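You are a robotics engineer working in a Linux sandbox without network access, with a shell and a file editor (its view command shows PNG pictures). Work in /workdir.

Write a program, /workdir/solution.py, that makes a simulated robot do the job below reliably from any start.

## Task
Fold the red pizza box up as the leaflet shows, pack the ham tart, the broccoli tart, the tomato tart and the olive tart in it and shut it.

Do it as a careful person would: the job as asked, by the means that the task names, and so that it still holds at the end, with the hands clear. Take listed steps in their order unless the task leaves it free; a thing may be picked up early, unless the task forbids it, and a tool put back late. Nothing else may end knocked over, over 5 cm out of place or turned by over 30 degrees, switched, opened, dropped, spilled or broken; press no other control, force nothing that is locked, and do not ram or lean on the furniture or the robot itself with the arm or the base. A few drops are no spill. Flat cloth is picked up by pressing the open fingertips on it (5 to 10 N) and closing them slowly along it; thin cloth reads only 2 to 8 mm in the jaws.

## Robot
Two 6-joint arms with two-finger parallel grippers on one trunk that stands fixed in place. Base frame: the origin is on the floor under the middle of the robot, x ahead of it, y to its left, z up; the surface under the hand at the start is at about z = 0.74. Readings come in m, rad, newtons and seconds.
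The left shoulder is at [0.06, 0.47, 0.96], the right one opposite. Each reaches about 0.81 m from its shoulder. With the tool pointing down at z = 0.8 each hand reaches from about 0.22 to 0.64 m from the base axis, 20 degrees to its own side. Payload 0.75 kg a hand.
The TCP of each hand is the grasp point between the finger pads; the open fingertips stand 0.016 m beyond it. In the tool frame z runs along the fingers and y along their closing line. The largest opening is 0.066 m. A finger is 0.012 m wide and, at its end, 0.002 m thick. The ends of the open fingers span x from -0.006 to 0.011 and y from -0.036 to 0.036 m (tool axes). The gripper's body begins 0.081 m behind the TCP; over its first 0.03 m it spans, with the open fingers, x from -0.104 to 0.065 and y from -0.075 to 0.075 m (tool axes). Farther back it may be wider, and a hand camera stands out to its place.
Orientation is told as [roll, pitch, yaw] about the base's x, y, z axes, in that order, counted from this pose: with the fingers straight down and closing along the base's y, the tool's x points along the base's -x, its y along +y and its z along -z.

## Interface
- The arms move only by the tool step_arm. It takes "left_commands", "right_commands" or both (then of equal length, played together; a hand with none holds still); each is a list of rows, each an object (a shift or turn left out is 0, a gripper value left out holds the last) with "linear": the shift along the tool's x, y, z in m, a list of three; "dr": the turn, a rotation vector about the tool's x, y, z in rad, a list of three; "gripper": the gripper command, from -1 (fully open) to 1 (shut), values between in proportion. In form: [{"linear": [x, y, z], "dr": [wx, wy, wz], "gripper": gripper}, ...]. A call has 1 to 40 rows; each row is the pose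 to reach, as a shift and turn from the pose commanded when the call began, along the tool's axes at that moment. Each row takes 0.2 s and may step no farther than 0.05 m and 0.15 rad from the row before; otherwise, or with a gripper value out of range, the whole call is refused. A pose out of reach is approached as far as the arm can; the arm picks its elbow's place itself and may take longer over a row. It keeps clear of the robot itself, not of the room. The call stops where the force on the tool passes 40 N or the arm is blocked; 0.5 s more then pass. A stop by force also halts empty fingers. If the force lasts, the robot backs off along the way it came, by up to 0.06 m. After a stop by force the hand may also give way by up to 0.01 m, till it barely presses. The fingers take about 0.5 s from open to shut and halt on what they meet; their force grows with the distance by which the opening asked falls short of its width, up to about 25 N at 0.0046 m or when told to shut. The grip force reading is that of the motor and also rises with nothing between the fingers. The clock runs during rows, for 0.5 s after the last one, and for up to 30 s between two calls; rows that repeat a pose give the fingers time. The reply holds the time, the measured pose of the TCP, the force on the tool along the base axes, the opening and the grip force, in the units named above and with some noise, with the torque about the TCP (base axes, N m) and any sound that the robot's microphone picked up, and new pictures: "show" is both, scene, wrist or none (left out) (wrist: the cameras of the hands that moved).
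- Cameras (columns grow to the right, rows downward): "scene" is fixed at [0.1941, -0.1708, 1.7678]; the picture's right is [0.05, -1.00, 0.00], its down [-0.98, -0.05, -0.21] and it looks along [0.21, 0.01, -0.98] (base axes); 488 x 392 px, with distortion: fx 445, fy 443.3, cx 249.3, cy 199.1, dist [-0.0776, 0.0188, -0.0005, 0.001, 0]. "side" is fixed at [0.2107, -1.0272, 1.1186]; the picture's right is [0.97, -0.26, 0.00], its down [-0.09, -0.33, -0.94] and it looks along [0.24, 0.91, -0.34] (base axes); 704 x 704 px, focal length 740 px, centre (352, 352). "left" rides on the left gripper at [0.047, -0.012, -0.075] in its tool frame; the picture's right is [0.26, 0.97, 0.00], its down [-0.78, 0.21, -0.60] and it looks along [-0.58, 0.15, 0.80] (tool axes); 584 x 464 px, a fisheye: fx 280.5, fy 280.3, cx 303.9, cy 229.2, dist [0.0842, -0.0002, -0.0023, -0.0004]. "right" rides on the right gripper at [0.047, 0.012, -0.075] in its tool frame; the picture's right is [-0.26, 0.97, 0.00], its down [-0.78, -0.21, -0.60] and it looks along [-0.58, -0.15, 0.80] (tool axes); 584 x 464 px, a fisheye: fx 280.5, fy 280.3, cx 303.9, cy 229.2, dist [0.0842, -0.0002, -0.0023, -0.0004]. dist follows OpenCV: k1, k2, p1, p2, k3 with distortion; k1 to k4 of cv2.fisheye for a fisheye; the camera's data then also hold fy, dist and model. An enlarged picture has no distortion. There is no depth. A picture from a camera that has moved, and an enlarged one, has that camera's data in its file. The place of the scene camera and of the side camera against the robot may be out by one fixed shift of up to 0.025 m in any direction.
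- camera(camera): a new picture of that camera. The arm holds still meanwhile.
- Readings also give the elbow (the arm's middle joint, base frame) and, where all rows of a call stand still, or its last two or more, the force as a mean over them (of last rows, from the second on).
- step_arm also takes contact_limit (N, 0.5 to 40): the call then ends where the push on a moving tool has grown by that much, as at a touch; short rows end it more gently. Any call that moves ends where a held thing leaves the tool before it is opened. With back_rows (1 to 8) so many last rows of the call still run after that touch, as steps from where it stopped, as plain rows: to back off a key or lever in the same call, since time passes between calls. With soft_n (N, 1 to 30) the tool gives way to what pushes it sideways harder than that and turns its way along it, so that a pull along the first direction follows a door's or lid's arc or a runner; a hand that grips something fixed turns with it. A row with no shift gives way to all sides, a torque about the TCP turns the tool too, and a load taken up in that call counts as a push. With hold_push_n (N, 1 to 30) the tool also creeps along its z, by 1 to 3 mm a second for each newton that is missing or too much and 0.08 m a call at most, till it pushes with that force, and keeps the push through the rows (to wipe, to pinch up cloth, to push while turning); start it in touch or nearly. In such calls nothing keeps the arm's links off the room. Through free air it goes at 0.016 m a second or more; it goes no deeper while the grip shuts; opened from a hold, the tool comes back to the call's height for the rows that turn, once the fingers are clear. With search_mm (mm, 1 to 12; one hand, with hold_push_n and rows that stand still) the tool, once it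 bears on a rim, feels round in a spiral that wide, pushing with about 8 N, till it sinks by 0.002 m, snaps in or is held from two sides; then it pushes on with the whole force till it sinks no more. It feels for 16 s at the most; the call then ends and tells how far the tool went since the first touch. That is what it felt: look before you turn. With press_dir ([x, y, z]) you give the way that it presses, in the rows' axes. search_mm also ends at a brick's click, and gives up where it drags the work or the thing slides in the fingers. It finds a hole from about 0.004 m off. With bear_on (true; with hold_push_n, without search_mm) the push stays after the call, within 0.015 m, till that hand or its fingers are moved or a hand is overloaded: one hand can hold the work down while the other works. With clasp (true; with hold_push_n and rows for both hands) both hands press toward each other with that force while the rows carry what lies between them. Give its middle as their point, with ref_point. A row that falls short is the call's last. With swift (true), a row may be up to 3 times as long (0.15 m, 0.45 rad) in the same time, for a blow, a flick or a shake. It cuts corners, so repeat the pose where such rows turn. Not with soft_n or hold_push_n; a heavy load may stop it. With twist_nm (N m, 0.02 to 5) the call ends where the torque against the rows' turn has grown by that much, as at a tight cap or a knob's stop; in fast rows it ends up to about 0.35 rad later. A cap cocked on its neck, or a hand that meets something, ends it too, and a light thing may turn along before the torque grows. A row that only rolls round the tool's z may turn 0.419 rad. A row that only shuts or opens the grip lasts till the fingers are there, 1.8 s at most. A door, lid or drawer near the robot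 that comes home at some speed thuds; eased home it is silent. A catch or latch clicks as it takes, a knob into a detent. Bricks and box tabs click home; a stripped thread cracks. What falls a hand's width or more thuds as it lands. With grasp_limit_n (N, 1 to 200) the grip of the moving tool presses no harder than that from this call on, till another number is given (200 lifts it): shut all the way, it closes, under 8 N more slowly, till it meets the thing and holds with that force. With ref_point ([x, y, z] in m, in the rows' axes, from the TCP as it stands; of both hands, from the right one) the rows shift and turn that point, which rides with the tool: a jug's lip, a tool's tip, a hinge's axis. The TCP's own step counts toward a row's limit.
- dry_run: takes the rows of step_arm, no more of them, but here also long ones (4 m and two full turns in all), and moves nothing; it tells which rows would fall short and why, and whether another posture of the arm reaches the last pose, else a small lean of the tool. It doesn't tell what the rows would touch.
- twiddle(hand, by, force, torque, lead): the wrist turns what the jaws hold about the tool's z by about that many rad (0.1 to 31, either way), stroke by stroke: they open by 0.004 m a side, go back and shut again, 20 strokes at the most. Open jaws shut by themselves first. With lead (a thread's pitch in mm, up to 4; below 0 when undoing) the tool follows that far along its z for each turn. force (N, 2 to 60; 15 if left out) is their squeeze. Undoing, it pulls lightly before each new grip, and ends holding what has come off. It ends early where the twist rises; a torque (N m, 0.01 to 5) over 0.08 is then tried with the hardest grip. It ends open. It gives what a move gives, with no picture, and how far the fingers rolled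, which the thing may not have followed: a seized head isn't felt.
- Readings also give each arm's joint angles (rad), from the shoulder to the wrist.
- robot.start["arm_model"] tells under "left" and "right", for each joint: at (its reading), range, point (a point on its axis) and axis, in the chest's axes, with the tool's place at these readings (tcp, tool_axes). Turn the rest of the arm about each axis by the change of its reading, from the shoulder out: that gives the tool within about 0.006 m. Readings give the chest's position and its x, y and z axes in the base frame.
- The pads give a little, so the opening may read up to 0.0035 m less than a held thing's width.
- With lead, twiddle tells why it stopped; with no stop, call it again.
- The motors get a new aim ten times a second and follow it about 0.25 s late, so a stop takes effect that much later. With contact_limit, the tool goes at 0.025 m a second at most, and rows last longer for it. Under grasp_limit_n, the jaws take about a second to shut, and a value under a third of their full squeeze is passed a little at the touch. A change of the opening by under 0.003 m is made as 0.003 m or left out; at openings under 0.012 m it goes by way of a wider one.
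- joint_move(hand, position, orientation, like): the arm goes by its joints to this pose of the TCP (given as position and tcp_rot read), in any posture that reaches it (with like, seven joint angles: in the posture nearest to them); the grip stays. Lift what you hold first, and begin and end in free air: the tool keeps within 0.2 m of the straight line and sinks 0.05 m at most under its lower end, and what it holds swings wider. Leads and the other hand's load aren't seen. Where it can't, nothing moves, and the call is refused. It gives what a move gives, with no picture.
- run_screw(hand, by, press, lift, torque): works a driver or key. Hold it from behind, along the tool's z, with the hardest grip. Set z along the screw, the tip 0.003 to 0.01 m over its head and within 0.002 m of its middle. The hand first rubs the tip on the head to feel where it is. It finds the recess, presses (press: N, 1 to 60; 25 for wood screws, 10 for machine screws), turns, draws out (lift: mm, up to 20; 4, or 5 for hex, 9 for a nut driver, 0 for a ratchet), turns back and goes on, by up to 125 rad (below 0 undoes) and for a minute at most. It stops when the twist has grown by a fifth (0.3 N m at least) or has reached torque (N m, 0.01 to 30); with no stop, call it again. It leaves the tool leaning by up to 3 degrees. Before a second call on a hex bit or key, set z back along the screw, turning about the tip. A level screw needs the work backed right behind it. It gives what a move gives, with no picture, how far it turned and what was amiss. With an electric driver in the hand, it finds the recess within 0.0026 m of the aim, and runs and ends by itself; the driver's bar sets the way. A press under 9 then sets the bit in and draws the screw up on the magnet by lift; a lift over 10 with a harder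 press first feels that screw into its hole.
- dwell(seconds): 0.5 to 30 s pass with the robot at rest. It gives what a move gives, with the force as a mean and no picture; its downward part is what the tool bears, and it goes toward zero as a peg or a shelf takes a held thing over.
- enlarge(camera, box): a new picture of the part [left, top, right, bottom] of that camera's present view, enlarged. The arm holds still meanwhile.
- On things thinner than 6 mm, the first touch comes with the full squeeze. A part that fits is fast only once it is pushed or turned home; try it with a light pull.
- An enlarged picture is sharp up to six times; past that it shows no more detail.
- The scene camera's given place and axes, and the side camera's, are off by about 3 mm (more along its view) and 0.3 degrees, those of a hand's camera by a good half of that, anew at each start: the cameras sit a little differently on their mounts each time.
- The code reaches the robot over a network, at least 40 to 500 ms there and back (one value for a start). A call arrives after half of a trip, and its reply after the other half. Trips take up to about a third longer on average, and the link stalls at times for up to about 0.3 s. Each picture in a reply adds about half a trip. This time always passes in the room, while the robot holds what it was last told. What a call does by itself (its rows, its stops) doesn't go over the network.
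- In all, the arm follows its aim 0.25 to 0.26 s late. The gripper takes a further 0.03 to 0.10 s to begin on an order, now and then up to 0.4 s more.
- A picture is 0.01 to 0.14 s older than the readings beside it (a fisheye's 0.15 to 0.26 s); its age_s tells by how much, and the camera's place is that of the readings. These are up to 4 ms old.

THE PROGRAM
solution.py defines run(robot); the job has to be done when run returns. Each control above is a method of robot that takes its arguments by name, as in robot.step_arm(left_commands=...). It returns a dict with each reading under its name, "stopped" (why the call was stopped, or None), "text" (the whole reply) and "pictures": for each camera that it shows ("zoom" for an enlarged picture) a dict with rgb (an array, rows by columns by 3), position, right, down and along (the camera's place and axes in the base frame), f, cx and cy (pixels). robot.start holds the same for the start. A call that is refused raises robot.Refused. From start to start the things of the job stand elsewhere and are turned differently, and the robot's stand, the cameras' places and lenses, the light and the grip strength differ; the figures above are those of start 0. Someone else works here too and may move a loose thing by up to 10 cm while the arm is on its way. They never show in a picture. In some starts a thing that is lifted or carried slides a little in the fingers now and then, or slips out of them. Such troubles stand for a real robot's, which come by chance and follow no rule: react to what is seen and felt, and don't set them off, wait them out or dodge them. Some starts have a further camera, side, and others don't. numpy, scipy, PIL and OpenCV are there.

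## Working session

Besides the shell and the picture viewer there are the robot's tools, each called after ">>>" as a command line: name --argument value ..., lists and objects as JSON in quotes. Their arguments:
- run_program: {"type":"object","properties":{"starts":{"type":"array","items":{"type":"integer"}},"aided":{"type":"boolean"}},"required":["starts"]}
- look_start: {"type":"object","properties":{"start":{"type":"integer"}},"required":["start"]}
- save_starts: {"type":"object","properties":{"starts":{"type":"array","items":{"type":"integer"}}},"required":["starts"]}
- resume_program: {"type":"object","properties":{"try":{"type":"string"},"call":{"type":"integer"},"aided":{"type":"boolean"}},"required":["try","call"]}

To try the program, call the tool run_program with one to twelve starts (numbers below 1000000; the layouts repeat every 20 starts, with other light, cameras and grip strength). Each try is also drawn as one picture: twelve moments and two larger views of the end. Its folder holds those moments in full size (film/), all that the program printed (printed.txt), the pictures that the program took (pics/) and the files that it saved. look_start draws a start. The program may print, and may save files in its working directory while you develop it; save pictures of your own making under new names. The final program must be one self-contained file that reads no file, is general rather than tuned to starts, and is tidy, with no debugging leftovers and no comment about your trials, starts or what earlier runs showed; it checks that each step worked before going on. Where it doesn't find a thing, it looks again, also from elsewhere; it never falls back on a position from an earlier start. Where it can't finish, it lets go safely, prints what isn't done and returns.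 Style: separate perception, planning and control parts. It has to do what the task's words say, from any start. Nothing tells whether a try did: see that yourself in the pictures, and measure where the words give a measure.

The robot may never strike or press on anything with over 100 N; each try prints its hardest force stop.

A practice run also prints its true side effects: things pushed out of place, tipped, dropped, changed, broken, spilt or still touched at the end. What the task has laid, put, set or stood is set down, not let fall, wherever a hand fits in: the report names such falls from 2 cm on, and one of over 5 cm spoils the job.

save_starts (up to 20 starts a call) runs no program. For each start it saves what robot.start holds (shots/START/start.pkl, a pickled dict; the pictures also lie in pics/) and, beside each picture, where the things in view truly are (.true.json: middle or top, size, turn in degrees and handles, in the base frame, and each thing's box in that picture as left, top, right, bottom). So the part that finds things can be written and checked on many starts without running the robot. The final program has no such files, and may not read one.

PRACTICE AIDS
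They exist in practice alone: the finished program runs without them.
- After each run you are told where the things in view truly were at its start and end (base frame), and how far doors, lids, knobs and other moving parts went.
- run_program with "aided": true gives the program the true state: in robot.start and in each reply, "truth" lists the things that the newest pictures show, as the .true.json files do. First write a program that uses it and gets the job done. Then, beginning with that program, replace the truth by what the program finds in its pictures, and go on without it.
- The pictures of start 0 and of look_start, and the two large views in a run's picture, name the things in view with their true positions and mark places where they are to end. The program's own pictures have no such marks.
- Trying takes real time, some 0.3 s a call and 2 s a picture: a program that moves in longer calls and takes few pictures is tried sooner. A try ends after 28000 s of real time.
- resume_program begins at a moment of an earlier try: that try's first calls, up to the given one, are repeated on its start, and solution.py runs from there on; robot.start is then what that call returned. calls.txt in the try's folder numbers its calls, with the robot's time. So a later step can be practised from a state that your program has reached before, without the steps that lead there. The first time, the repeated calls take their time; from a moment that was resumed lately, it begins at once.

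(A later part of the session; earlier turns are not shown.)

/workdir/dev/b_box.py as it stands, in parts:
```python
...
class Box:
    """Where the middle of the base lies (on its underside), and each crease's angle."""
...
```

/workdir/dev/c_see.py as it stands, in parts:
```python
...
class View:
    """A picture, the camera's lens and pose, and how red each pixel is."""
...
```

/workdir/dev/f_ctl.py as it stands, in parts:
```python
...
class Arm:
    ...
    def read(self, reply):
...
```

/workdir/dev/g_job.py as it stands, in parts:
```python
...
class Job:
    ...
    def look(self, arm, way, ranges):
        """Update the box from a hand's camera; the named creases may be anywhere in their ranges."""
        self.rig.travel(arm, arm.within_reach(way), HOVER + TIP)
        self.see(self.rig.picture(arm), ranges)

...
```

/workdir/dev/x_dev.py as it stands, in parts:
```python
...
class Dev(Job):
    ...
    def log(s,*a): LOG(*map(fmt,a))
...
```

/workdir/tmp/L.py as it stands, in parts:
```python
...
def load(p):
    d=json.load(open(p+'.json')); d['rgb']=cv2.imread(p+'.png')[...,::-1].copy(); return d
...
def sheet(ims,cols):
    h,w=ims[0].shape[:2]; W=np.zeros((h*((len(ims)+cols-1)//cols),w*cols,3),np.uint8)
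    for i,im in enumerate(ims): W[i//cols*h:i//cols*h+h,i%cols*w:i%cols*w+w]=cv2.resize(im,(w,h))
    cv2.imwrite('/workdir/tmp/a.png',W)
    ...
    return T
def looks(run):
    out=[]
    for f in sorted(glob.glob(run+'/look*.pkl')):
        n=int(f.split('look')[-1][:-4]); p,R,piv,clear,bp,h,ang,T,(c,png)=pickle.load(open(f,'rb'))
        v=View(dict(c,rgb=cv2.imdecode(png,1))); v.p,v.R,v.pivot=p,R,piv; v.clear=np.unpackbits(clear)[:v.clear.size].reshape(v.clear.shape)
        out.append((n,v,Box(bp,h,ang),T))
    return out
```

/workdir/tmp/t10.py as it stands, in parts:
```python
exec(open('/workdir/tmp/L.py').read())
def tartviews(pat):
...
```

```bash
cd /workdir && grep -v "tarts#\|^take\|^put" runs/062_start13/log.txt | cut -c1-135 | sed 's/  saw#/s/; s/ \+/ /g'
```

```text
cal right [211, 195, 102, 248, 191, 151] 0.3 [-0.3 0.3 -0.4 0.7 1.2 2.3] [-0. -0. 0.5] [-1.2 -0. 0.3]
cal left [211, 219, 254, 233, 376] 0.2 [ 1. 0.5 0.3 -2.9 2.1 3.7] [ 6.6 -1.7 5.7] [ 2.1 0.6 -0.9]
## 0 find the blank call 34 t 74
== right side -0.0 -1 -8.0 0.6
s36 n193 0.85 [ 369.3 -349.2] z0.1 h18.1 [-3. -0.] 
lift w 63.6 59.5 56.3 T42
s48 n178 0.79 [ 368.1 -349. ] z0.3 h18.3 [-3. -0.] rs:16 rfe:0 rbe:0
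lift w 62.6 60.5 54.2 T62
s57 n124 0.55 [ 366.4 -350.1] z0.4 h18.6 [-4. -1.] rs:28 rfe:0 rbe:0
lift w 59.7 58.5 47.0 T77
s69 n147 0.67 [ 366.4 -349.9] z0.5 h18.5 [-4. -1.] rs:37 rfe:0 rbe:0
over 23.0 125.0 w 16.4 16.5 0.1 a 3.3 -0.3 F 24.3 T118
s79 n121 0.60 [ 371.8 -347.2] z0.3 h18.4 [-3. -0.] rs:61 rfe:0 rbe:0
over 41.2 158.0 w 16.3 21.0 11.0 a 4.1 -0.4 F 30.1 T143
dwelt T147
 !! 87 ['stopped in row 2 (right hand): the force on the tool passed its limit at 46 N (the readings are from after the stop); the co
s90 n118 0.67 [ 384.6 -343.1] z0.0 h18.7 [-2. -1.] rs:88 rfe:-14 rbe:-14
slide right side -1 2.0 23.2 [ 395. -351.4 740. ]
s101 n164 0.69 [ 393.4 -352. ] z-0.2 h0.5 [-2. -1.] 
== left side 0 -1 -8.0 0.5
s103 n138 0.86 [ 391.8 -352.7] z0.1 h0.3 [-3. -2.] 
lift w 63.6 63.5 57.8 T44
s115 n129 0.83 [ 389.8 -352.8] z0.4 h0.1 [-2. -2.] ls:17 lfe:0 lbe:0
lift w 62.6 61.7 54.0 T63
s127 n132 0.84 [ 389. -352.5] z0.1 h0.1 [-3. -1.] ls:29 lfe:0 lbe:0
lift w 59.3 59.5 47.0 T80
s139 n130 0.82 [ 386.7 -352.5] z0.0 h0.2 [-3. -2.] ls:39 lfe:0 lbe:0
over 24.3 125.0 w 17.5 19.0 0.1 a 1.9 0.1 F 16.8 T124
s148 n109 0.81 [ 378.8 -353.1] z0.0 h0.6 [-3. -2.] ls:64 lfe:0 lbe:0
over 43.7 158.0 w 17.2 21.5 8.8 a 2.3 1.6 F 20.0 T144
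dwelt T149
s160 n89 0.87 [ 372.8 -354. ] z0.4 h1.3 [-1. -2.] ls:89 lfe:-19 lbe:-19
slide left side -1 2.0 22.7 [ 395. -351.4 740.4]
s171 n190 0.82 [ 395.1 -350.1] z-0.0 h-0.2 [-2. -1.] 
## 1 fold the sides up call 171 t 399
== left front ear
s173 n203 0.85 [ 393.6 -349.7] z0.4 h-0.3 [-3. -1.] ls:89 lfe:-19
ear 81.4 2.5 [ 1.4 1.5 -0.5] 17.6 T83+92
s184 n193 0.78 [ 393.6 -353.5] z-0.0 h-0.6 [-3. -1.] ls:89 lfe:41
ear 137.4 2.2 [-2.4 2.9 -0.4] 17.2 T135+88
s196 n189 0.87 [ 391.9 -358.2] z0.3 h0.1 [-3. -1.] ls:87 lfe:81
== right front ear
s198 n210 0.75 [ 393.3 -357.7] z0.3 h0.2 [-2. -1.] rs:87 rfe:-13
ear 86.6 3.0 [-2.4 0. -0.1] 16.6 T90+92
s206 n182 0.68 [ 391.9 -359.9] z-0.0 h0.5 [-1. -1.] rs:88 rfe:46
ear 142.0 2.0 [ 0.3 3.5 -0.4] 13.9 T140+87
s218 n222 0.82 [ 389.8 -363.3] z0.0 h0.5 [-2. -0.] rs:86 rfe:84
== left back ear
s220 n173 0.69 [ 388.3 -364.3] z0.2 h0.6 [-4. -1.] ls:87 lbe:-19
ear 81.4 2.7 [-0.6 0.6 -0.3] 20.6 T84+91
s230 n163 0.66 [ 388.4 -361.7] z-0.2 h0.6 [-4. -1.] ls:89 lbe:43
ear 138.0 2.5 [-1.3 -4.8 0. ] 20.5 T133+87
s240 n184 0.72 [ 388. -357.3] z0.0 h0.5 [-4. -0.] ls:87 lbe:79
== right back ear
s242 n179 0.66 [ 390.4 -358.2] z-0.1 h0.5 [-2. -1.] rs:86 rbe:-14
ear 86.5 2.7 [-2.4 -3.1 -0.6] 24.5 T88+92
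s253 n194 0.72 [ 388.3 -356.8] z0.4 h0.4 [-3. -1.] rs:88 rbe:44
ear 138.0 2.0 [-0.4 -2.5 -0.4] 12.8 T135+86
s265 n176 0.64 [ 386.1 -351.8] z0.3 h0.9 [-2. -1.] rs:86 rbe:81
## 2 turn the ears in call 265 t 668
== inner wall 0 1 0.0 0.0
s267 n230 0.77 [ 386.4 -351.1] z-0.7 h1.1 [-2. -0.] 
lift w 63.6 63.0 57.5 T15+27
s279 n216 0.72 [ 386.6 -352.9] z-0.6 h1.2 [-1. 0.] iw:8
lift w 63.0 62.2 54.5 T14+35
s291 n232 0.79 [ 386.2 -356.7] z-0.6 h1.6 [-2. 1.] iw:12
lift w 62.8 61.7 55.3 T12+44
s303 n215 0.72 [ 386.4 -358.8] z-0.4 h1.7 [-2. 0.] iw:18
lift w 62.6 61.0 53.0 T11+54
s315 n198 0.67 [ 386.7 -364.2] z-0.3 h1.9 [-1. -0.] iw:24
lift w 62.3 62.2 50.5 T12+65
s325 n183 0.61 [ 386.8 -365.5] z-0.4 h2.1 [-1. -0.] iw:30
over 15.7 125.0 w 16.2 16.8 0.1 a 2.0 -0.2 F 18.6 T12+114
s336 n204 0.69 [ 385.6 -373.7] z-0.8 h2.5 [-1. -1.] iw:58
over 35.1 175.0 w 4.4 13.5 20.2 a 1.4 -0.1 F 23.0 T9+155
dwelt T9+155
s348 n193 0.63 [ 385.2 -378.4] z-1.5 h2.4 [-2. -0.] iw:93
slide left side 1 2.0 22.7 [ 400. -301.4 738.5]
s359 n196 0.76 [ 401.7 -301.8] z-1.3 h0.0 [-1. 0.] 
== front wall 0 1 0.0 0.0
s361 n198 0.76 [ 401.6 -301.7] z-1.1 h0.1 [-1. 0.] 
lift w 65.7 62.8 57.5 T35
s373 n216 0.77 [ 401.3 -306. ] z-1.8 h1.1 [-2. -0.] fw:14 iw:93 ls:86
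lift w 62.6 61.7 55.5 T52
s385 n205 0.75 [ 400.8 -310.1] z-1.7 h1.5 [-2. -0.] fw:23 iw:94
lift w 62.2 61.2 53.0 T65
s397 n226 0.84 [ 400.4 -318.2] z-1.6 h1.6 [-3. -0.] fw:29 iw:93
lift w 62.0 62.0 50.5 T77
s407 n208 0.78 [ 399.5 -322.1] z-1.6 h1.7 [-1. -0.] fw:37 iw:93
over 18.2 91.0 w 47.9 46.0 0.1 a 2.3 0.0 F 17.7 T93
dwelt T92
s419 n168 0.82 [ 399.2 -327.1] z-1.6 h1.8 [-2. -1.] fw:53 iw:89
slide left side 1 2.0 23.1 [ 400. -266.4 738.4]
s430 n192 0.91 [ 404.5 -268. ] z-1.5 h0.1 [-2. -0.] ls:89 lfe:87
## 3 fold the front wall up call 430 t 1056
straighten 17.0 T58+2+60
straighten 9.2 T68+2+35
straighten 2.7 T74+-2+20
s441 n241 0.78 [ 405.2 -269.2] z-1.7 h0.1 [-2. -0.] fw:52 wt:1 iw:48
## st call 441 t 1078
roll [ 1. -0.3 -2.7] 65.3 -3.4 T60+5+91+88 [ 407. -271.]
roll [ 0.1 -2. -1.9] 65.3 2.6 T76+6+98+88 [ 406. -272.]
roll [-0.7 -1.1 -1.2] 65.3 3.3 T85+6+105+88 [ 406. -272.]
roll [-0.5 -3.7 -4.4] 65.5 3.6 T87+8+119+88 [ 406. -272.]
roll [-2.3 3.2 -4. ] 26.0 1.2 T90+9+132+88 [ 406. -267.]
roll [-2.1 0.8 2.1] 20.3 10.4 T90+19+131+88 [ 406. -268.]
roll [-0.2 2.1 6. ] 12.3 14.7 T90+49+124+88 [ 406. -268.]
roll [1. 2. 9.4] 8.3 20.4 T90+59+120+88 [ 407. -267.]
clamp [2.2 2.9 9. ] 8.3 24.3 T90+60+119+88 [ 408. -266.]
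s458 n146 0.77 [ 405.8 -265.3] z-1.1 h0.5 [-3. 1.] 
 !! 465 ['heard: click, click']
press 32 [-0.3 -0.3 -2.5] 25.3 9.0 T90+81+100
s474 n163 0.85 [ 406.4 -266. ] z-1.6 h0.1 [-2. -1.] fw:90 wt:80 iw:100
slide left side 1 2.0 23.3 [ 385. -226.4 738.4]
s485 n168 0.87 [ 385.1 -227.3] z-1.8 h0.1 [-2. -0.] wt:80 iw:100
## 4 lock the inner wall call 485 t 1174
== left wing -0.0 1 15.0 0.9
s487 n93 0.73 [ 386.3 -228. ] z-0.7 h0.0 [-1. -1.] 
lift w 60.6 59.7 50.0 T45
s496 n109 0.87 [ 383.3 -227.2] z0.0 h-0.6 [-1. -1.] lw:20
lift w 55.9 54.5 45.2 T70
s508 n114 0.90 [ 379.5 -226.6] z0.2 h-1.2 [-2. -1.] lw:33
over 27.5 152.0 w 12.2 13.2 2.8 a 1.2 0.5 F 21.3 T138
dwelt T141
s518 n75 0.82 [ 373.2 -226.4] z-0.0 h-2.5 [-3. -1.] lw:84
== right wing 0.0 -1 8.0 2.4
s520 n103 0.97 [ 373.1 -226.5] z0.2 h-2.3 [-3. -2.] 
lift w 60.6 59.5 54.0 T50
s531 n79 0.75 [ 369.8 -225.6] z0.9 h-2.1 [-5. -1.] rw:21
lift w 55.7 50.0 40.5 T61
s543 n74 0.68 [ 374.5 -222.4] z1.3 h-0.5 [-6. -1.] rw:28
lift w 52.7 50.5 40.3 T79
s555 n61 0.55 [ 377.2 -218.9] z1.4 h1.2 [-8. 1.] rw:38
over 30.1 152.0 w 13.5 12.5 0.1 a 2.3 -0.1 F 24.9 T151
dwelt T152
s565 n52 0.87 [ 384.6 -220.2] z0.8 h0.8 [-3. -1.] rw:91
== flap 0 -1 0.0 0.1
s567 n92 0.64 [ 384.3 -219.4] z0.4 h0.8 [-4. -0.] 
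lift w 60.1 61.7 55.3 T50
s576 n92 0.63 [ 384.5 -219.6] z0.8 h0.6 [-4. -2.] flap:21
lift w 55.1 54.5 44.0 T70
s585 n99 0.70 [ 384.1 -218.2] z0.9 h0.8 [-4. -1.] flap:33
over 27.8 90.0 w 40.9 42.3 0.1 a 1.4 0.1 F 19.0 T91
dwelt T91
s597 n112 0.78 [ 384. -215.2] z1.0 h0.8 [-4. -0.] flap:53
slide right side 1 2.0 22.8 [ 385. -226.4 741. ]
s608 n173 0.81 [ 383. -225.6] z-0.3 h0.2 [-2. -1.] 
## 5 fold the wings and the flap call 608 t 1495
s610 n103 0.72 [ 381.3 -225.5] z0.3 h0.2 [-4. -1.] 
lifted 2.0 2.0 [ 0.7 -1.6 -2.5] [-0.1 -0.4 -0.4] T?+32+32
s631 n213 0.85 [ 381.6 -224.8] z-0.4 h0.7 [-2. -2.] bw? lid:18 flap:48
## 6 raise the back wall call 631 t 1566
## 7 pack the ham tart call 678 t 1667
## 8 pack the broccoli tart call 700 t 1720
## 9 pack the tomato tart call 737 t 1799
## 10 pack the olive tart call 779 t 1889
s782 n187 0.79 [ 379.6 -214.4] z-0.6 h-1.2 [-2. -1.] bw? lid:17
69 T90+68+48 [ 382. -213.] R [-1.1 0.8 1.1] L [-1. -1.3 -4. ]
69 48 T90+68+55 [ 382. -213.] R [-1.6 2. 1.3] L [-0.7 -0. 2.2]
69 65 T90+68+74 [ 382. -212.] R [-1.8 3.1 1.5] L [-0.5 -0.7 2.5]
69 78 T90+68+87 [ 382. -212.] R [-1.8 3.2 1.4] L [-0.5 -1.4 3.4]
70 90 T90+68+105 [ 382. -211.] R [-2.4 3.1 1.1] L [-2. -3.9 3.2]
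72 97 T90+70+117 [ 382. -211.] R [-2. 3.2 1.5] L [-1.2 -6.2 9.7]
74 100 T90+72+125 [ 382. -211.] R [-1.5 3.6 1.4] L [-1.5 -6.9 15.4]
77 99 T90+74+131 [ 383. -211.] R [-0.6 2.9 2.7] L [-0.7 -8.8 27.5]
 !! 808 ['stopped in row 2 (left hand): the force on the tool passed its limit at 40 N (the readings are from after the stop); the co
80 99 T90+75+134 [ 384. -212.] R [0. 0. 0.] L [0. 0. 0.]
83 T87+84+92 [ 384. -212.] R [-0.7 -0.4 1.7] L [ 1.3 -11.2 32. ]
93 T88+94+86 [ 383. -212.] R [-1.2 -1.1 0.2] L [ 1.6 -4.1 16.5]
s817 n76 0.92 [ 380. -214.5] z-0.8 h-0.9 [-2. -0.] wt:87 iw:92 bw? lid:94
## 11 shut the lid call 818 t 1978
```

```bash
cd /workdir && cat > lg <<'EOF'
#!/bin/bash
# lg run start from_pattern to_pattern
sed -n "/${3:-.}/,/${4:-ZZZZ}/p" runs/$1_start$2/log.txt | sed 's/  saw#/s/; s/ \+/ /g; s/\[ /[/g; s/ \]/]/g; s/the force on the tool passed its limit at //; s/(the readings.*//' | cut -c1-125
EOF
chmod +x lg; echo S3; ./lg 062 3 '## 5' '## 6'; ./lg 062 3 '## 10'; grep '!!' runs/062_start3/log.txt | cut -c1-100; echo S16; ./lg 062 16 '## 5' '## 6';  ./lg 062 16 '## 10'; grep -A1 '!!' runs/062_start16/log.txt | head -14| cut -c1-100; echo S29; ./lg 062 29 '## 4' | head -22
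```

```text
S3
## 5 fold the wings and the flap call 650 t 1612
s652 n118 0.84 [383.3 -222.] z0.8 h1.0 [-3. -3.] 
lifted 2.2 1.9 [-0.3 -1.9 -1.7] [-0.9 0.2 -7.8] T?+45+33
s671 n191 0.81 [383.4 -220.7] z0.4 h-0.0 [-2. -7.] bw? lid:23 flap:50
## 6 raise the back wall call 671 t 1682
## 10 pack the olive tart call 835 t 2057
s838 n178 0.74 [383.5 -213.2] z0.2 h-0.1 [-3. -6.] bw? lid:22
69 T31+78+? [390. -129.] R [-0. 0. -0.6] L [-4.8 -0.4 -13.9]
69 50 T28+68+? [390. -113.] R [-0.1 3.6 0.5] L [-2. 2.6 -9.1]
69 65 T28+68+? [390. -112.] R [0.5 4.6 0.8] L [-3.1 0.6 -9.2]
69 78 T28+68+? [390. -111.] R [-0.2 6.6 1.1] L [-7.4 -0.7 -8.8]
70 90 T28+70+? [390. -110.] R [-1.2 8.3 1.5] L [-6.8 -2.4 -6.1]
72 97 T29+78+? [391. -116.] R [-3.5 9.7 0.8] L [-4.9 -3.9 -0.2]
74 100 T32+80+? [392. -118.] R [-2.3 11.3 2.7] L [-3.6 -5.6 6.6]
 !! 864 ['stopped in row 4 (left hand): 40 N 
77 99 T33+79+? [393. -121.] R [0. 0. 0.] L [0. 0. 0.]
80 99 T33+79+? [394. -122.] R [-0.5 6. 2.3] L [-0.4 -9. 31.4]
83 T25+72+? [395. -111.] R [-0.8 0.8 1.2] L [2.3 -6.3 22.4]
93 T16+89+? [395. -115.] R [-1. -0. 1.] L [2.5 -11.8 32.9]
s874 n25 0.08 [400.3 -308.1] z0.2 h10.8 [54. -107.] wt:82 bw:16 lid:44 flap:51 rw:82
FAIL shut the lid the left hand can't reach that far
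   !! 21 ['right hand out of reach, approached as far as the arm can: row 5 (row 5: joint 5 at its e
   !! 140 ['stopped in row 2 (right hand): the force on the tool passed its limit at 43 N (the readi
   !! 299 ['stopped in row 2 (right hand): the force on the tool passed its limit at 47 N (the readi
   !! 493 ['heard: click, click']
   !! 591 ['stopped in row 7 (right hand): the force on the tool passed its limit at 40 N (the readi
   !! 864 ['stopped in row 4 (left hand): the force on the tool passed its limit at 40 N (the readin
S16
## 5 fold the wings and the flap call 601 t 1576
s603 n117 0.85 [383.7 -221.5] z-1.1 h1.4 [1. -4.] 
lifted 1.9 1.9 [1.5 -2. -2.2] [0.2 -0.7 -9.8] T?+29+34
s624 n188 0.87 [381.3 -220.7] z-1.6 h1.0 [-1. -5.] bw? lid:13 flap:51
## 6 raise the back wall call 624 t 1650
## 10 pack the olive tart call 772 t 2005
s775 n199 0.83 [381.5 -211.] z-2.0 h0.4 [-1. -4.] bw? lid:12
69 T89+70+51 [383. -205.] R [-1.2 -0.6 -0.1] L [-0.5 -1.1 -0.4]
69 51 T90+68+55 [383. -205.] R [-0.5 0.6 1.] L [-0.1 3. 0.1]
69 65 T90+69+67 [383. -205.] R [-1. 0.9 0.9] L [0.5 2. 0.4]
69 78 T88+72+78 [383. -205.] R [-1.5 2.8 1.7] L [0.5 0.4 0.8]
70 90 T88+77+85 [382. -205.] R [-2.3 2.5 1.5] L [-2.3 -0. 3.1]
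72 97 T88+74+99 [382. -205.] R [-2.5 2.4 0.9] L [0.8 -0.3 7.2]
74 100 T90+74+105 [383. -207.] R [-1.9 2.2 1.1] L [2.7 -1.1 12.9]
 !! 800 ['stopped in row 4 (left hand): 40 N 
77 99 T89+78+95 [384. -209.] R [0. 0. 0.] L [0. 0. 0.]
 !! 801 ['stopped in row 9 (left hand): 40 N 
80 99 T88+82+94 [385. -209.] R [0. 0. 0.] L [0. 0. 0.]
83 T87+86+91 [385. -209.] R [-0.2 -1.5 1.7] L [2.9 -5.4 17.2]
93 T88+94+85 [385. -208.] R [0.1 -1.2 2.2] L [2.6 -4.6 14.]
s810 n81 0.87 [385.2 -212.9] z-2.5 h-0.1 [0. -4.] bw? lid:94
## 11 shut the lid call 811 t 2102
   !! 86 ['stopped in row 2 (right hand): the force on the tool passed its limit at 46 N (the readin
  saw#89 n202 0.89 [ 447.7 -229.8] z-0.9 h-15.0 [ 3. -3.] rs:90 rfe:-22 rbe:-22
--
   !! 443 ['heard: click, click']
press 32 [ 2.   2.  -3.4] 23.9 9.0 T90+81+99
--
   !! 538 ['stopped in row 2 (right hand): the force on the tool passed its limit at 50 N (the readi
  saw#541 n56 0.59 [ 387.8 -215.1] z0.1 h3.2 [-1. -2.] rw:56
--
   !! 551 ['stopped in row 2 (right hand): the force on the tool passed its limit at 45 N (the readi
  saw#554 n56 0.93 [ 393.3 -213.9] z0.0 h4.6 [-3. -2.] rw:90
--
   !! 751 ['stopped in row 1 (left hand): the force on the tool passed its limit at 42 N (the readin
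  tarts#756  o67[4,-5,0]
S29
## 4 lock the inner wall call 504 t 1177
== left wing 0 1 15.0 0.8
s506 n146 0.99 [389.4 -227.2] z-1.1 h-0.2 [3. -3.] 
lift w 60.6 56.1 41.4 T5
s518 n146 0.98 [386.1 -226.6] z-0.7 h-0.4 [2. -3.] lw:5
lift w 60.0 60.3 51.6 T53
s530 n157 0.94 [381.3 -226.7] z-0.8 h-0.9 [1. -4.] lw:24
lift w 54.5 50.7 41.4 T71
s542 n145 0.97 [375.7 -224.6] z-0.7 h-2.3 [2. -3.] lw:33
over 27.3 152.0 w 11.9 13.5 0.0 a 1.4 0.3 F 23.0 T108
dwelt T109
s554 n138 0.92 [363.5 -219.5] z-0.5 h-4.9 [0. -2.] lw:64
over 42.0 160.0 w 15.6 17.1 0.1 a 0.6 -0.1 F 24.8 T157
dwelt T157
s566 n136 0.91 [362.2 -218.4] z0.2 h-5.2 [1. -2.] lw:94
== right wing 0.0 -1 8.0 4.2
s568 n104 0.95 [360.7 -219.5] z-0.0 h-5.2 [-0. -3.] 
 !! 570 ["right hand out of reach, approached as far as the arm can: row 3 (row 3: the arm would meet the robot's body; short
 !! 571 ["right hand out of reach, approached as far as the arm can: row 1 (row 1: the arm would meet the robot's body; short
BLOCKED something is in the way of the right hand
s576 n103 0.94 [360.2 -219.9] z-0.1 h-5.2 [-1. -4.] rw:0
 !! 578 ["right hand out of reach, approached as far as the arm can: row 3 (row 3: the arm would meet the robot's body; short
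```

View /workdir/runs/062_start3/film.png

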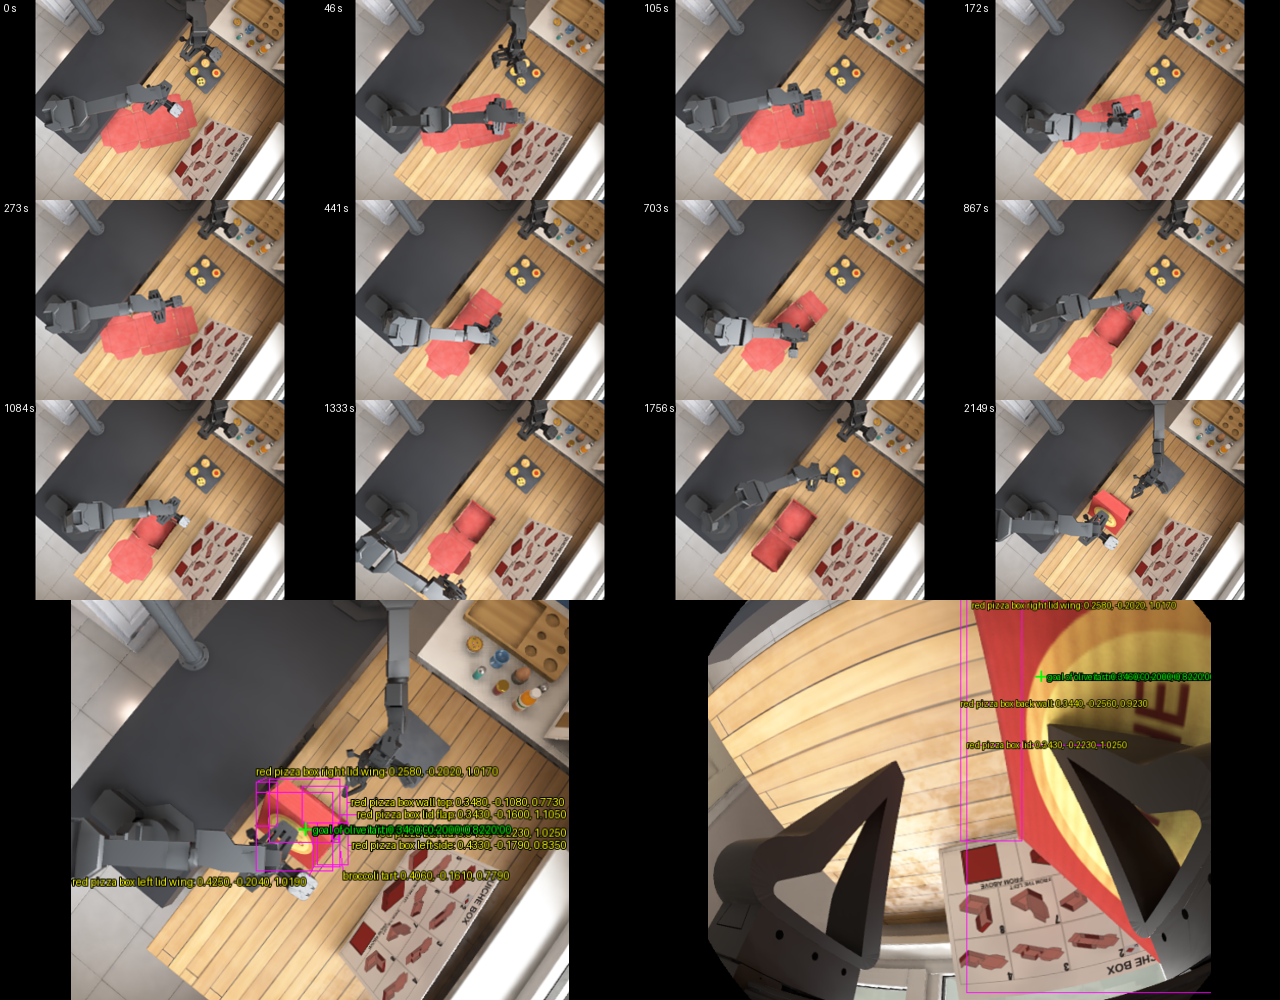

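```bash
cd /workdir
./lg 062 8 '## 3' | cut -c1-90; echo; ./lg 062 16 '## 9' '## 10'; echo; for s in 3 16 29; do ./lg 062 $s '## st' '## 4' | grep -E "^(clamp|press|s[0-9])" | head -4;  ./lg 062 $s '## 3' '## st' | tail -2 | head -1; done; grep -h "tarts#" runs/062_*/log.txt | grep -c .;  grep -h "tarts#" runs/062_*/log.txt | grep -E ">|X"; grep -h "^cal" runs/062_*/log.txt | cut -c1-60
```

```text
## 3 fold the front wall up call 441 t 1044
straighten 17.4 T57+3+62
straighten 9.9 T65+4+38
straighten 2.4 T75+-1+16
s453 n230 0.85 [405.6 -287.2] z-2.1 h-0.3 [2. 4.] fw:51 wt:3 iw:46
## st call 453 t 1066
roll [-0.4 0.8 -3.4] 65.7 -2.5 T59+7+92+85 [403. -293.]
roll [0.8 -2. -2.] 65.7 2.5 T75+8+98+84 [404. -294.]
roll [0.6 -3.4 1.] 66.0 6.5 T87+8+101+84 [404. -294.]
roll [0. -4.3 -1.] 66.0 3.8 T88+9+115+85 [404. -294.]
roll [-1.5 5.4 -0.6] 26.4 4.1 T90+12+127+86 [404. -285.]
roll [-0.7 2.5 5.2] 20.1 13.7 T90+22+127+86 [404. -287.]
roll [0.8 3.1 10.6] 13.5 19.1 T90+46+123+87 [405. -286.]
roll [2. 3. 13.4] 8.1 23.1 T90+58+122+88 [405. -287.]
clamp [3.1 3.6 13.3] 8.1 26.3 T90+60+120+88 [406. -286.]
s468 n159 0.80 [410.1 -284.1] z-0.8 h-1.2 [4. 2.] 
 !! 472 ['left hand out of reach, approached as far as the arm can: row 4 (row 4: joint 2 
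 !! 474 ['left hand out of reach, approached as far as the arm can: row 1 (row 1: joint 2 
press 32 [-0.1 0.5 2.1] 8.7 8.7 T90+62+118
press 38 [-0.2 3.3 2.1] 12.2 9.0 T90+63+117
 !! 476 ['left hand out of reach, approached as far as the arm can: row 1 (row 1: joint 2 
press 44 [-0.2 3.3 2.1] 12.8 9.0 T90+63+117
press 49 [-0.5 5.7 2.1] 16.1 9.3 T90+65+115
s486 n180 0.87 [404.8 -277.5] z-1.2 h-1.2 [2. 5.] fw:52 wt:36 iw:66 lfe:85 rfe:85
slide left side 1 2.1 20.5 [400. -286.9 738.8]
s497 n191 0.90 [399.9 -284.1] z-1.4 h-0.7 [2. 4.] 
straighten 16.5 T55+38+32
straighten 9.3 T62+28+18
straighten 3.3 T73+18+2
s509 n225 0.83 [401.3 -288.9] z-2.0 h-0.9 [1. 4.] fw:52 wt:29 iw:32
straighten 6.6 T67+21+8
straighten 2.1 T76+16+-7
straighten 1.8 T76+16+-9
s521 n231 0.82 [401.6 -295.1] z-2.2 h-0.9 [2. 4.] fw:51 wt:27 iw:19
## st call 521 t 1200
roll [-0.6 1. -1.5] 65.4 -3.0 T56+40+55+84 [399. -301.]
roll [0.7 -1.9 -1.4] 65.4 3.3 T70+44+63+83 [400. -303.]
roll [0.5 -1.1 0.4] 65.7 6.6 T80+44+70+88 [400. -303.]
roll [0.4 -3.7 -2.8] 66.0 5.2 T82+48+82+89 [400. -303.]
roll [-2.4 1.9 -5.9] 24.0 0.1 T90+53+98+89 [399. -298.]
roll [-0.7 -1.1 -2.2] 16.5 6.1 T89+57+108+89 [400. -301.]
roll [0.8 -0.5 -2.1] 9.3 4.6 T90+59+120+89 [400. -300.]
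roll [1.1 -2.5 4.7] 8.4 13.9 T90+60+120+89 [400. -300.]
clamp [2.4 -1.8 4.4] 8.4 20.5 T90+61+119+89 [402. -299.]
s538 n139 0.71 [403. -296.3] z-0.4 h-1.0 [1. 3.] 
 !! 539 ['left hand out of reach, approached as far as the arm can: row 3 (row 3: joint 2 
 !! 540 ['left hand out of reach, approached as far as the arm can: row 3 (row 3: joint 2 
BLOCKED something is in the way of the left hand
s548 n195 0.92 [405. -289.] z-1.0 h0.9 [2. 4.] fw:52 wt:35 iw:57 lfe:85 rfe:85
straighten 15.3 T55+36+30
straighten 9.0 T62+28+16
straighten 3.9 T71+18+4
s560 n230 0.82 [404.9 -297.] z-1.9 h0.7 [2. 4.] fw:52 wt:28 iw:35
 !! 567 ['stopped in row 5 (right hand): the held thing left the tool; the commanded pose 
straighten 10.5 T59+24+16
straighten 1.8 T77+14+-4
straighten 1.8 T74+14+-5
s573 n243 0.86 [407.3 -301.7] z-2.1 h0.2 [2. 3.] fw:51 wt:26 iw:22
## st call 573 t 1297
roll [-0. 0.8 -4.6] 66.0 -4.7 T55+40+62+83 [406. -306.]
roll [-0.3 -2.2 -1.2] 65.7 2.9 T71+41+65+82 [406. -308.]
roll [0. -2. 2.] 66.0 7.5 T81+41+68+87 [406. -308.]
roll [-0.7 -3.6 -2.4] 66.0 4.4 T83+46+82+88 [406. -308.]
roll [-2.4 3.9 -3.3] 24.3 0.2 T90+52+96+88 [405. -303.]
roll [-1.2 -1.1 -2.5] 16.8 6.2 T89+57+109+88 [406. -308.]
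roll [0.3 -0.9 -0.3] 11.1 7.0 T90+58+119+88 [406. -306.]
roll [1.2 -2.3 6.] 8.4 17.9 T90+60+120+88 [407. -307.]
clamp [3. -1.3 5.5] 8.4 21.2 T90+62+118+88 [408. -305.]
s588 n132 0.72 [409.5 -302.3] z-0.3 h0.1 [1. 3.] 
FAIL lock the inner wall the left hand can't reach that far

## 9 pack the tomato tart call 727 t 1905
 tarts#730 
 tarts#732 o65[6,-7,-3]
 tarts#734 o85[3,-5,-6]
 tarts#736 b82[-1,5,2] o82[1,-5,-4] t73[2,4,3] h>T52[-1,4,2]
 tarts#738 o88[3,-5,-6]
take olive left -45.0 -40.0 [1.7 -3.3 -4.4] 42.9 3.5
put True [1. -0.7 -4.4] 42.9
 !! 751 ['stopped in row 1 (left hand): 42 N 
 tarts#756 o67[4,-5,0]
take olive right 30.0 0.0 [-2.3 2. -2.4] 45.4 2.4
put True [-2.8 -1.4 -0.2] 45.4
 tarts#772 o85[3,-2,1] t80[3,-1,1] b77[1,0,2]
## 10 pack the olive tart call 772 t 2005

clamp [0.8 4.3 12.2] 8.1 26.2 T90+61+119+88 [402. -252.]
s484 n135 0.75 [399.5 -255.3] z-0.7 h1.2 [-3. -3.] 
press 32 [-1.4 1. -0.6] 24.1 8.7 T90+69+111
press 38 [-1.7 1.7 -2.2] 28.6 9.0 T90+80+100
s467 n244 0.90 [399. -258.9] z-1.8 h1.0 [-3. -2.] fw:53 wt:1 iw:47
clamp [4.4 1.6 11.8] 8.0 24.3 T90+60+120+89 [405. -245.]
s435 n162 0.83 [404.1 -246.] z-2.6 h-0.4 [-1. -1.] 
press 32 [2. 2. -3.4] 23.9 9.0 T90+81+99
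s451 n176 0.86 [407.2 -246.8] z-2.6 h-0.7 [2. -3.] fw:90 wt:80 iw:99
s418 n227 0.72 [403.2 -249.] z-2.0 h-0.5 [2. -2.] fw:51 wt:2 iw:46
clamp [6.5 2.5 15.4] 8.1 28.9 T90+60+120+90 [415. -246.]
s477 n140 0.71 [415.2 -248.] z-0.6 h0.1 [-1. -3.] 
press 32 [-1.9 0.2 -0.7] 25.4 8.7 T90+81+99
s493 n200 0.95 [416.3 -248.] z-1.5 h-0.4 [0. -3.] fw:90 wt:80 iw:99
s460 n251 0.93 [407.4 -251.] z-1.1 h-0.4 [0. -3.] fw:46 wt:1 iw:45
72
  tarts#633  t>O92[8,-2,-4] b82[4,-4,-6] h78[5,-3,-5]
  tarts#736  b82[-1,5,2] o82[1,-5,-4] t73[2,4,3] h>T52[-1,4,2]
  tarts#802  o95[1,-3,-5] b85[-3,-1,2] t80[-2,2,3] h>T55[-3,3,3]
cal right [226, 224, 98, 276, 154, 231] 0.5 [-0.5  0.4 -0.9 
cal left [212, 283, 236, 273, 240, 312] 0.2 [ 0.   0.7 -0.6 
cal right [211, 195, 102, 248, 191, 151] 0.3 [-0.3  0.3 -0.4
cal left [211, 219, 254, 233, 376] 0.2 [ 1.   0.5  0.3 -2.9 
cal right [212, 208, 183, 115, 243, 222, 146, 216] 0.3 [ 0.6
cal left [302, 295, 286, 331, 352] 0.3 [ 1.4  0.4 -1.2 -2.9 
cal right [191, 223, 231, 109, 256, 242, 127, 195] 0.3 [ 0.9
cal left [294, 244, 270, 256, 252, 360] 0.2 [-0.3  0.3 -0.5 
cal right [209, 212, 215, 75, 251, 227, 137, 186] 0.2 [-0.5 
cal left [291, 240, 275, 288, 246, 312] 0.3 [ 1.1  0.2 -0.1 
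cal right [157, 250, 207, 119, 295, 187, 152, 184] 0.3 [-0.2
cal left [246, 235, 258, 252, 300, 333] 0.2 [-1.2 -0.1 -0.  
```

```bash
cd /workdir && python3 - <<'EOF'
s=open('tmp/L.py').read()
s=s[:s.index('def looks(run)')]+'''def look(f):
    p,R,piv,clear,pr,ranges,fit,T,(c,png)=pickle.load(open(f,'rb'))
    v=View(dict(c,rgb=cv2.imdecode(png,1))); v.p,v.R,v.pivot=p,R,piv; v.clear=np.unpackbits(clear)[:v.clear.size].reshape(v.clear.shape)
    return v,Box(*pr),ranges,Box(*fit),T
def lk(r,s,n): return look(f'/workdir/runs/{r:03d}_start{s}/look{n:04d}.pkl')
def short(n): return ''.join(w[0] for w in n.split()) if ' ' in n else n
'''
open('tmp/L.py','w').write(s)
EOF
cat > tmp/t13.py <<'EOF'
exec(open('/workdir/tmp/L.py').read())
A=[];B=[]
for n in (160,206,441,474,565,631):
    v=lk(62,13,n)[0]
    A.append(cv2.resize(v.rgb[...,::-1].copy(),None,fx=.85,fy=.85)); B.append(cv2.cvtColor(np.clip((v.red+.2)*180,0,255).astype(np.uint8)*v.clear,cv2.COLOR_GRAY2BGR))
sheet(A[:3]+B[:3]+A[3:]+B[3:],3)
EOF
python3 tmp/t13.py
```

```text
(no output)
```

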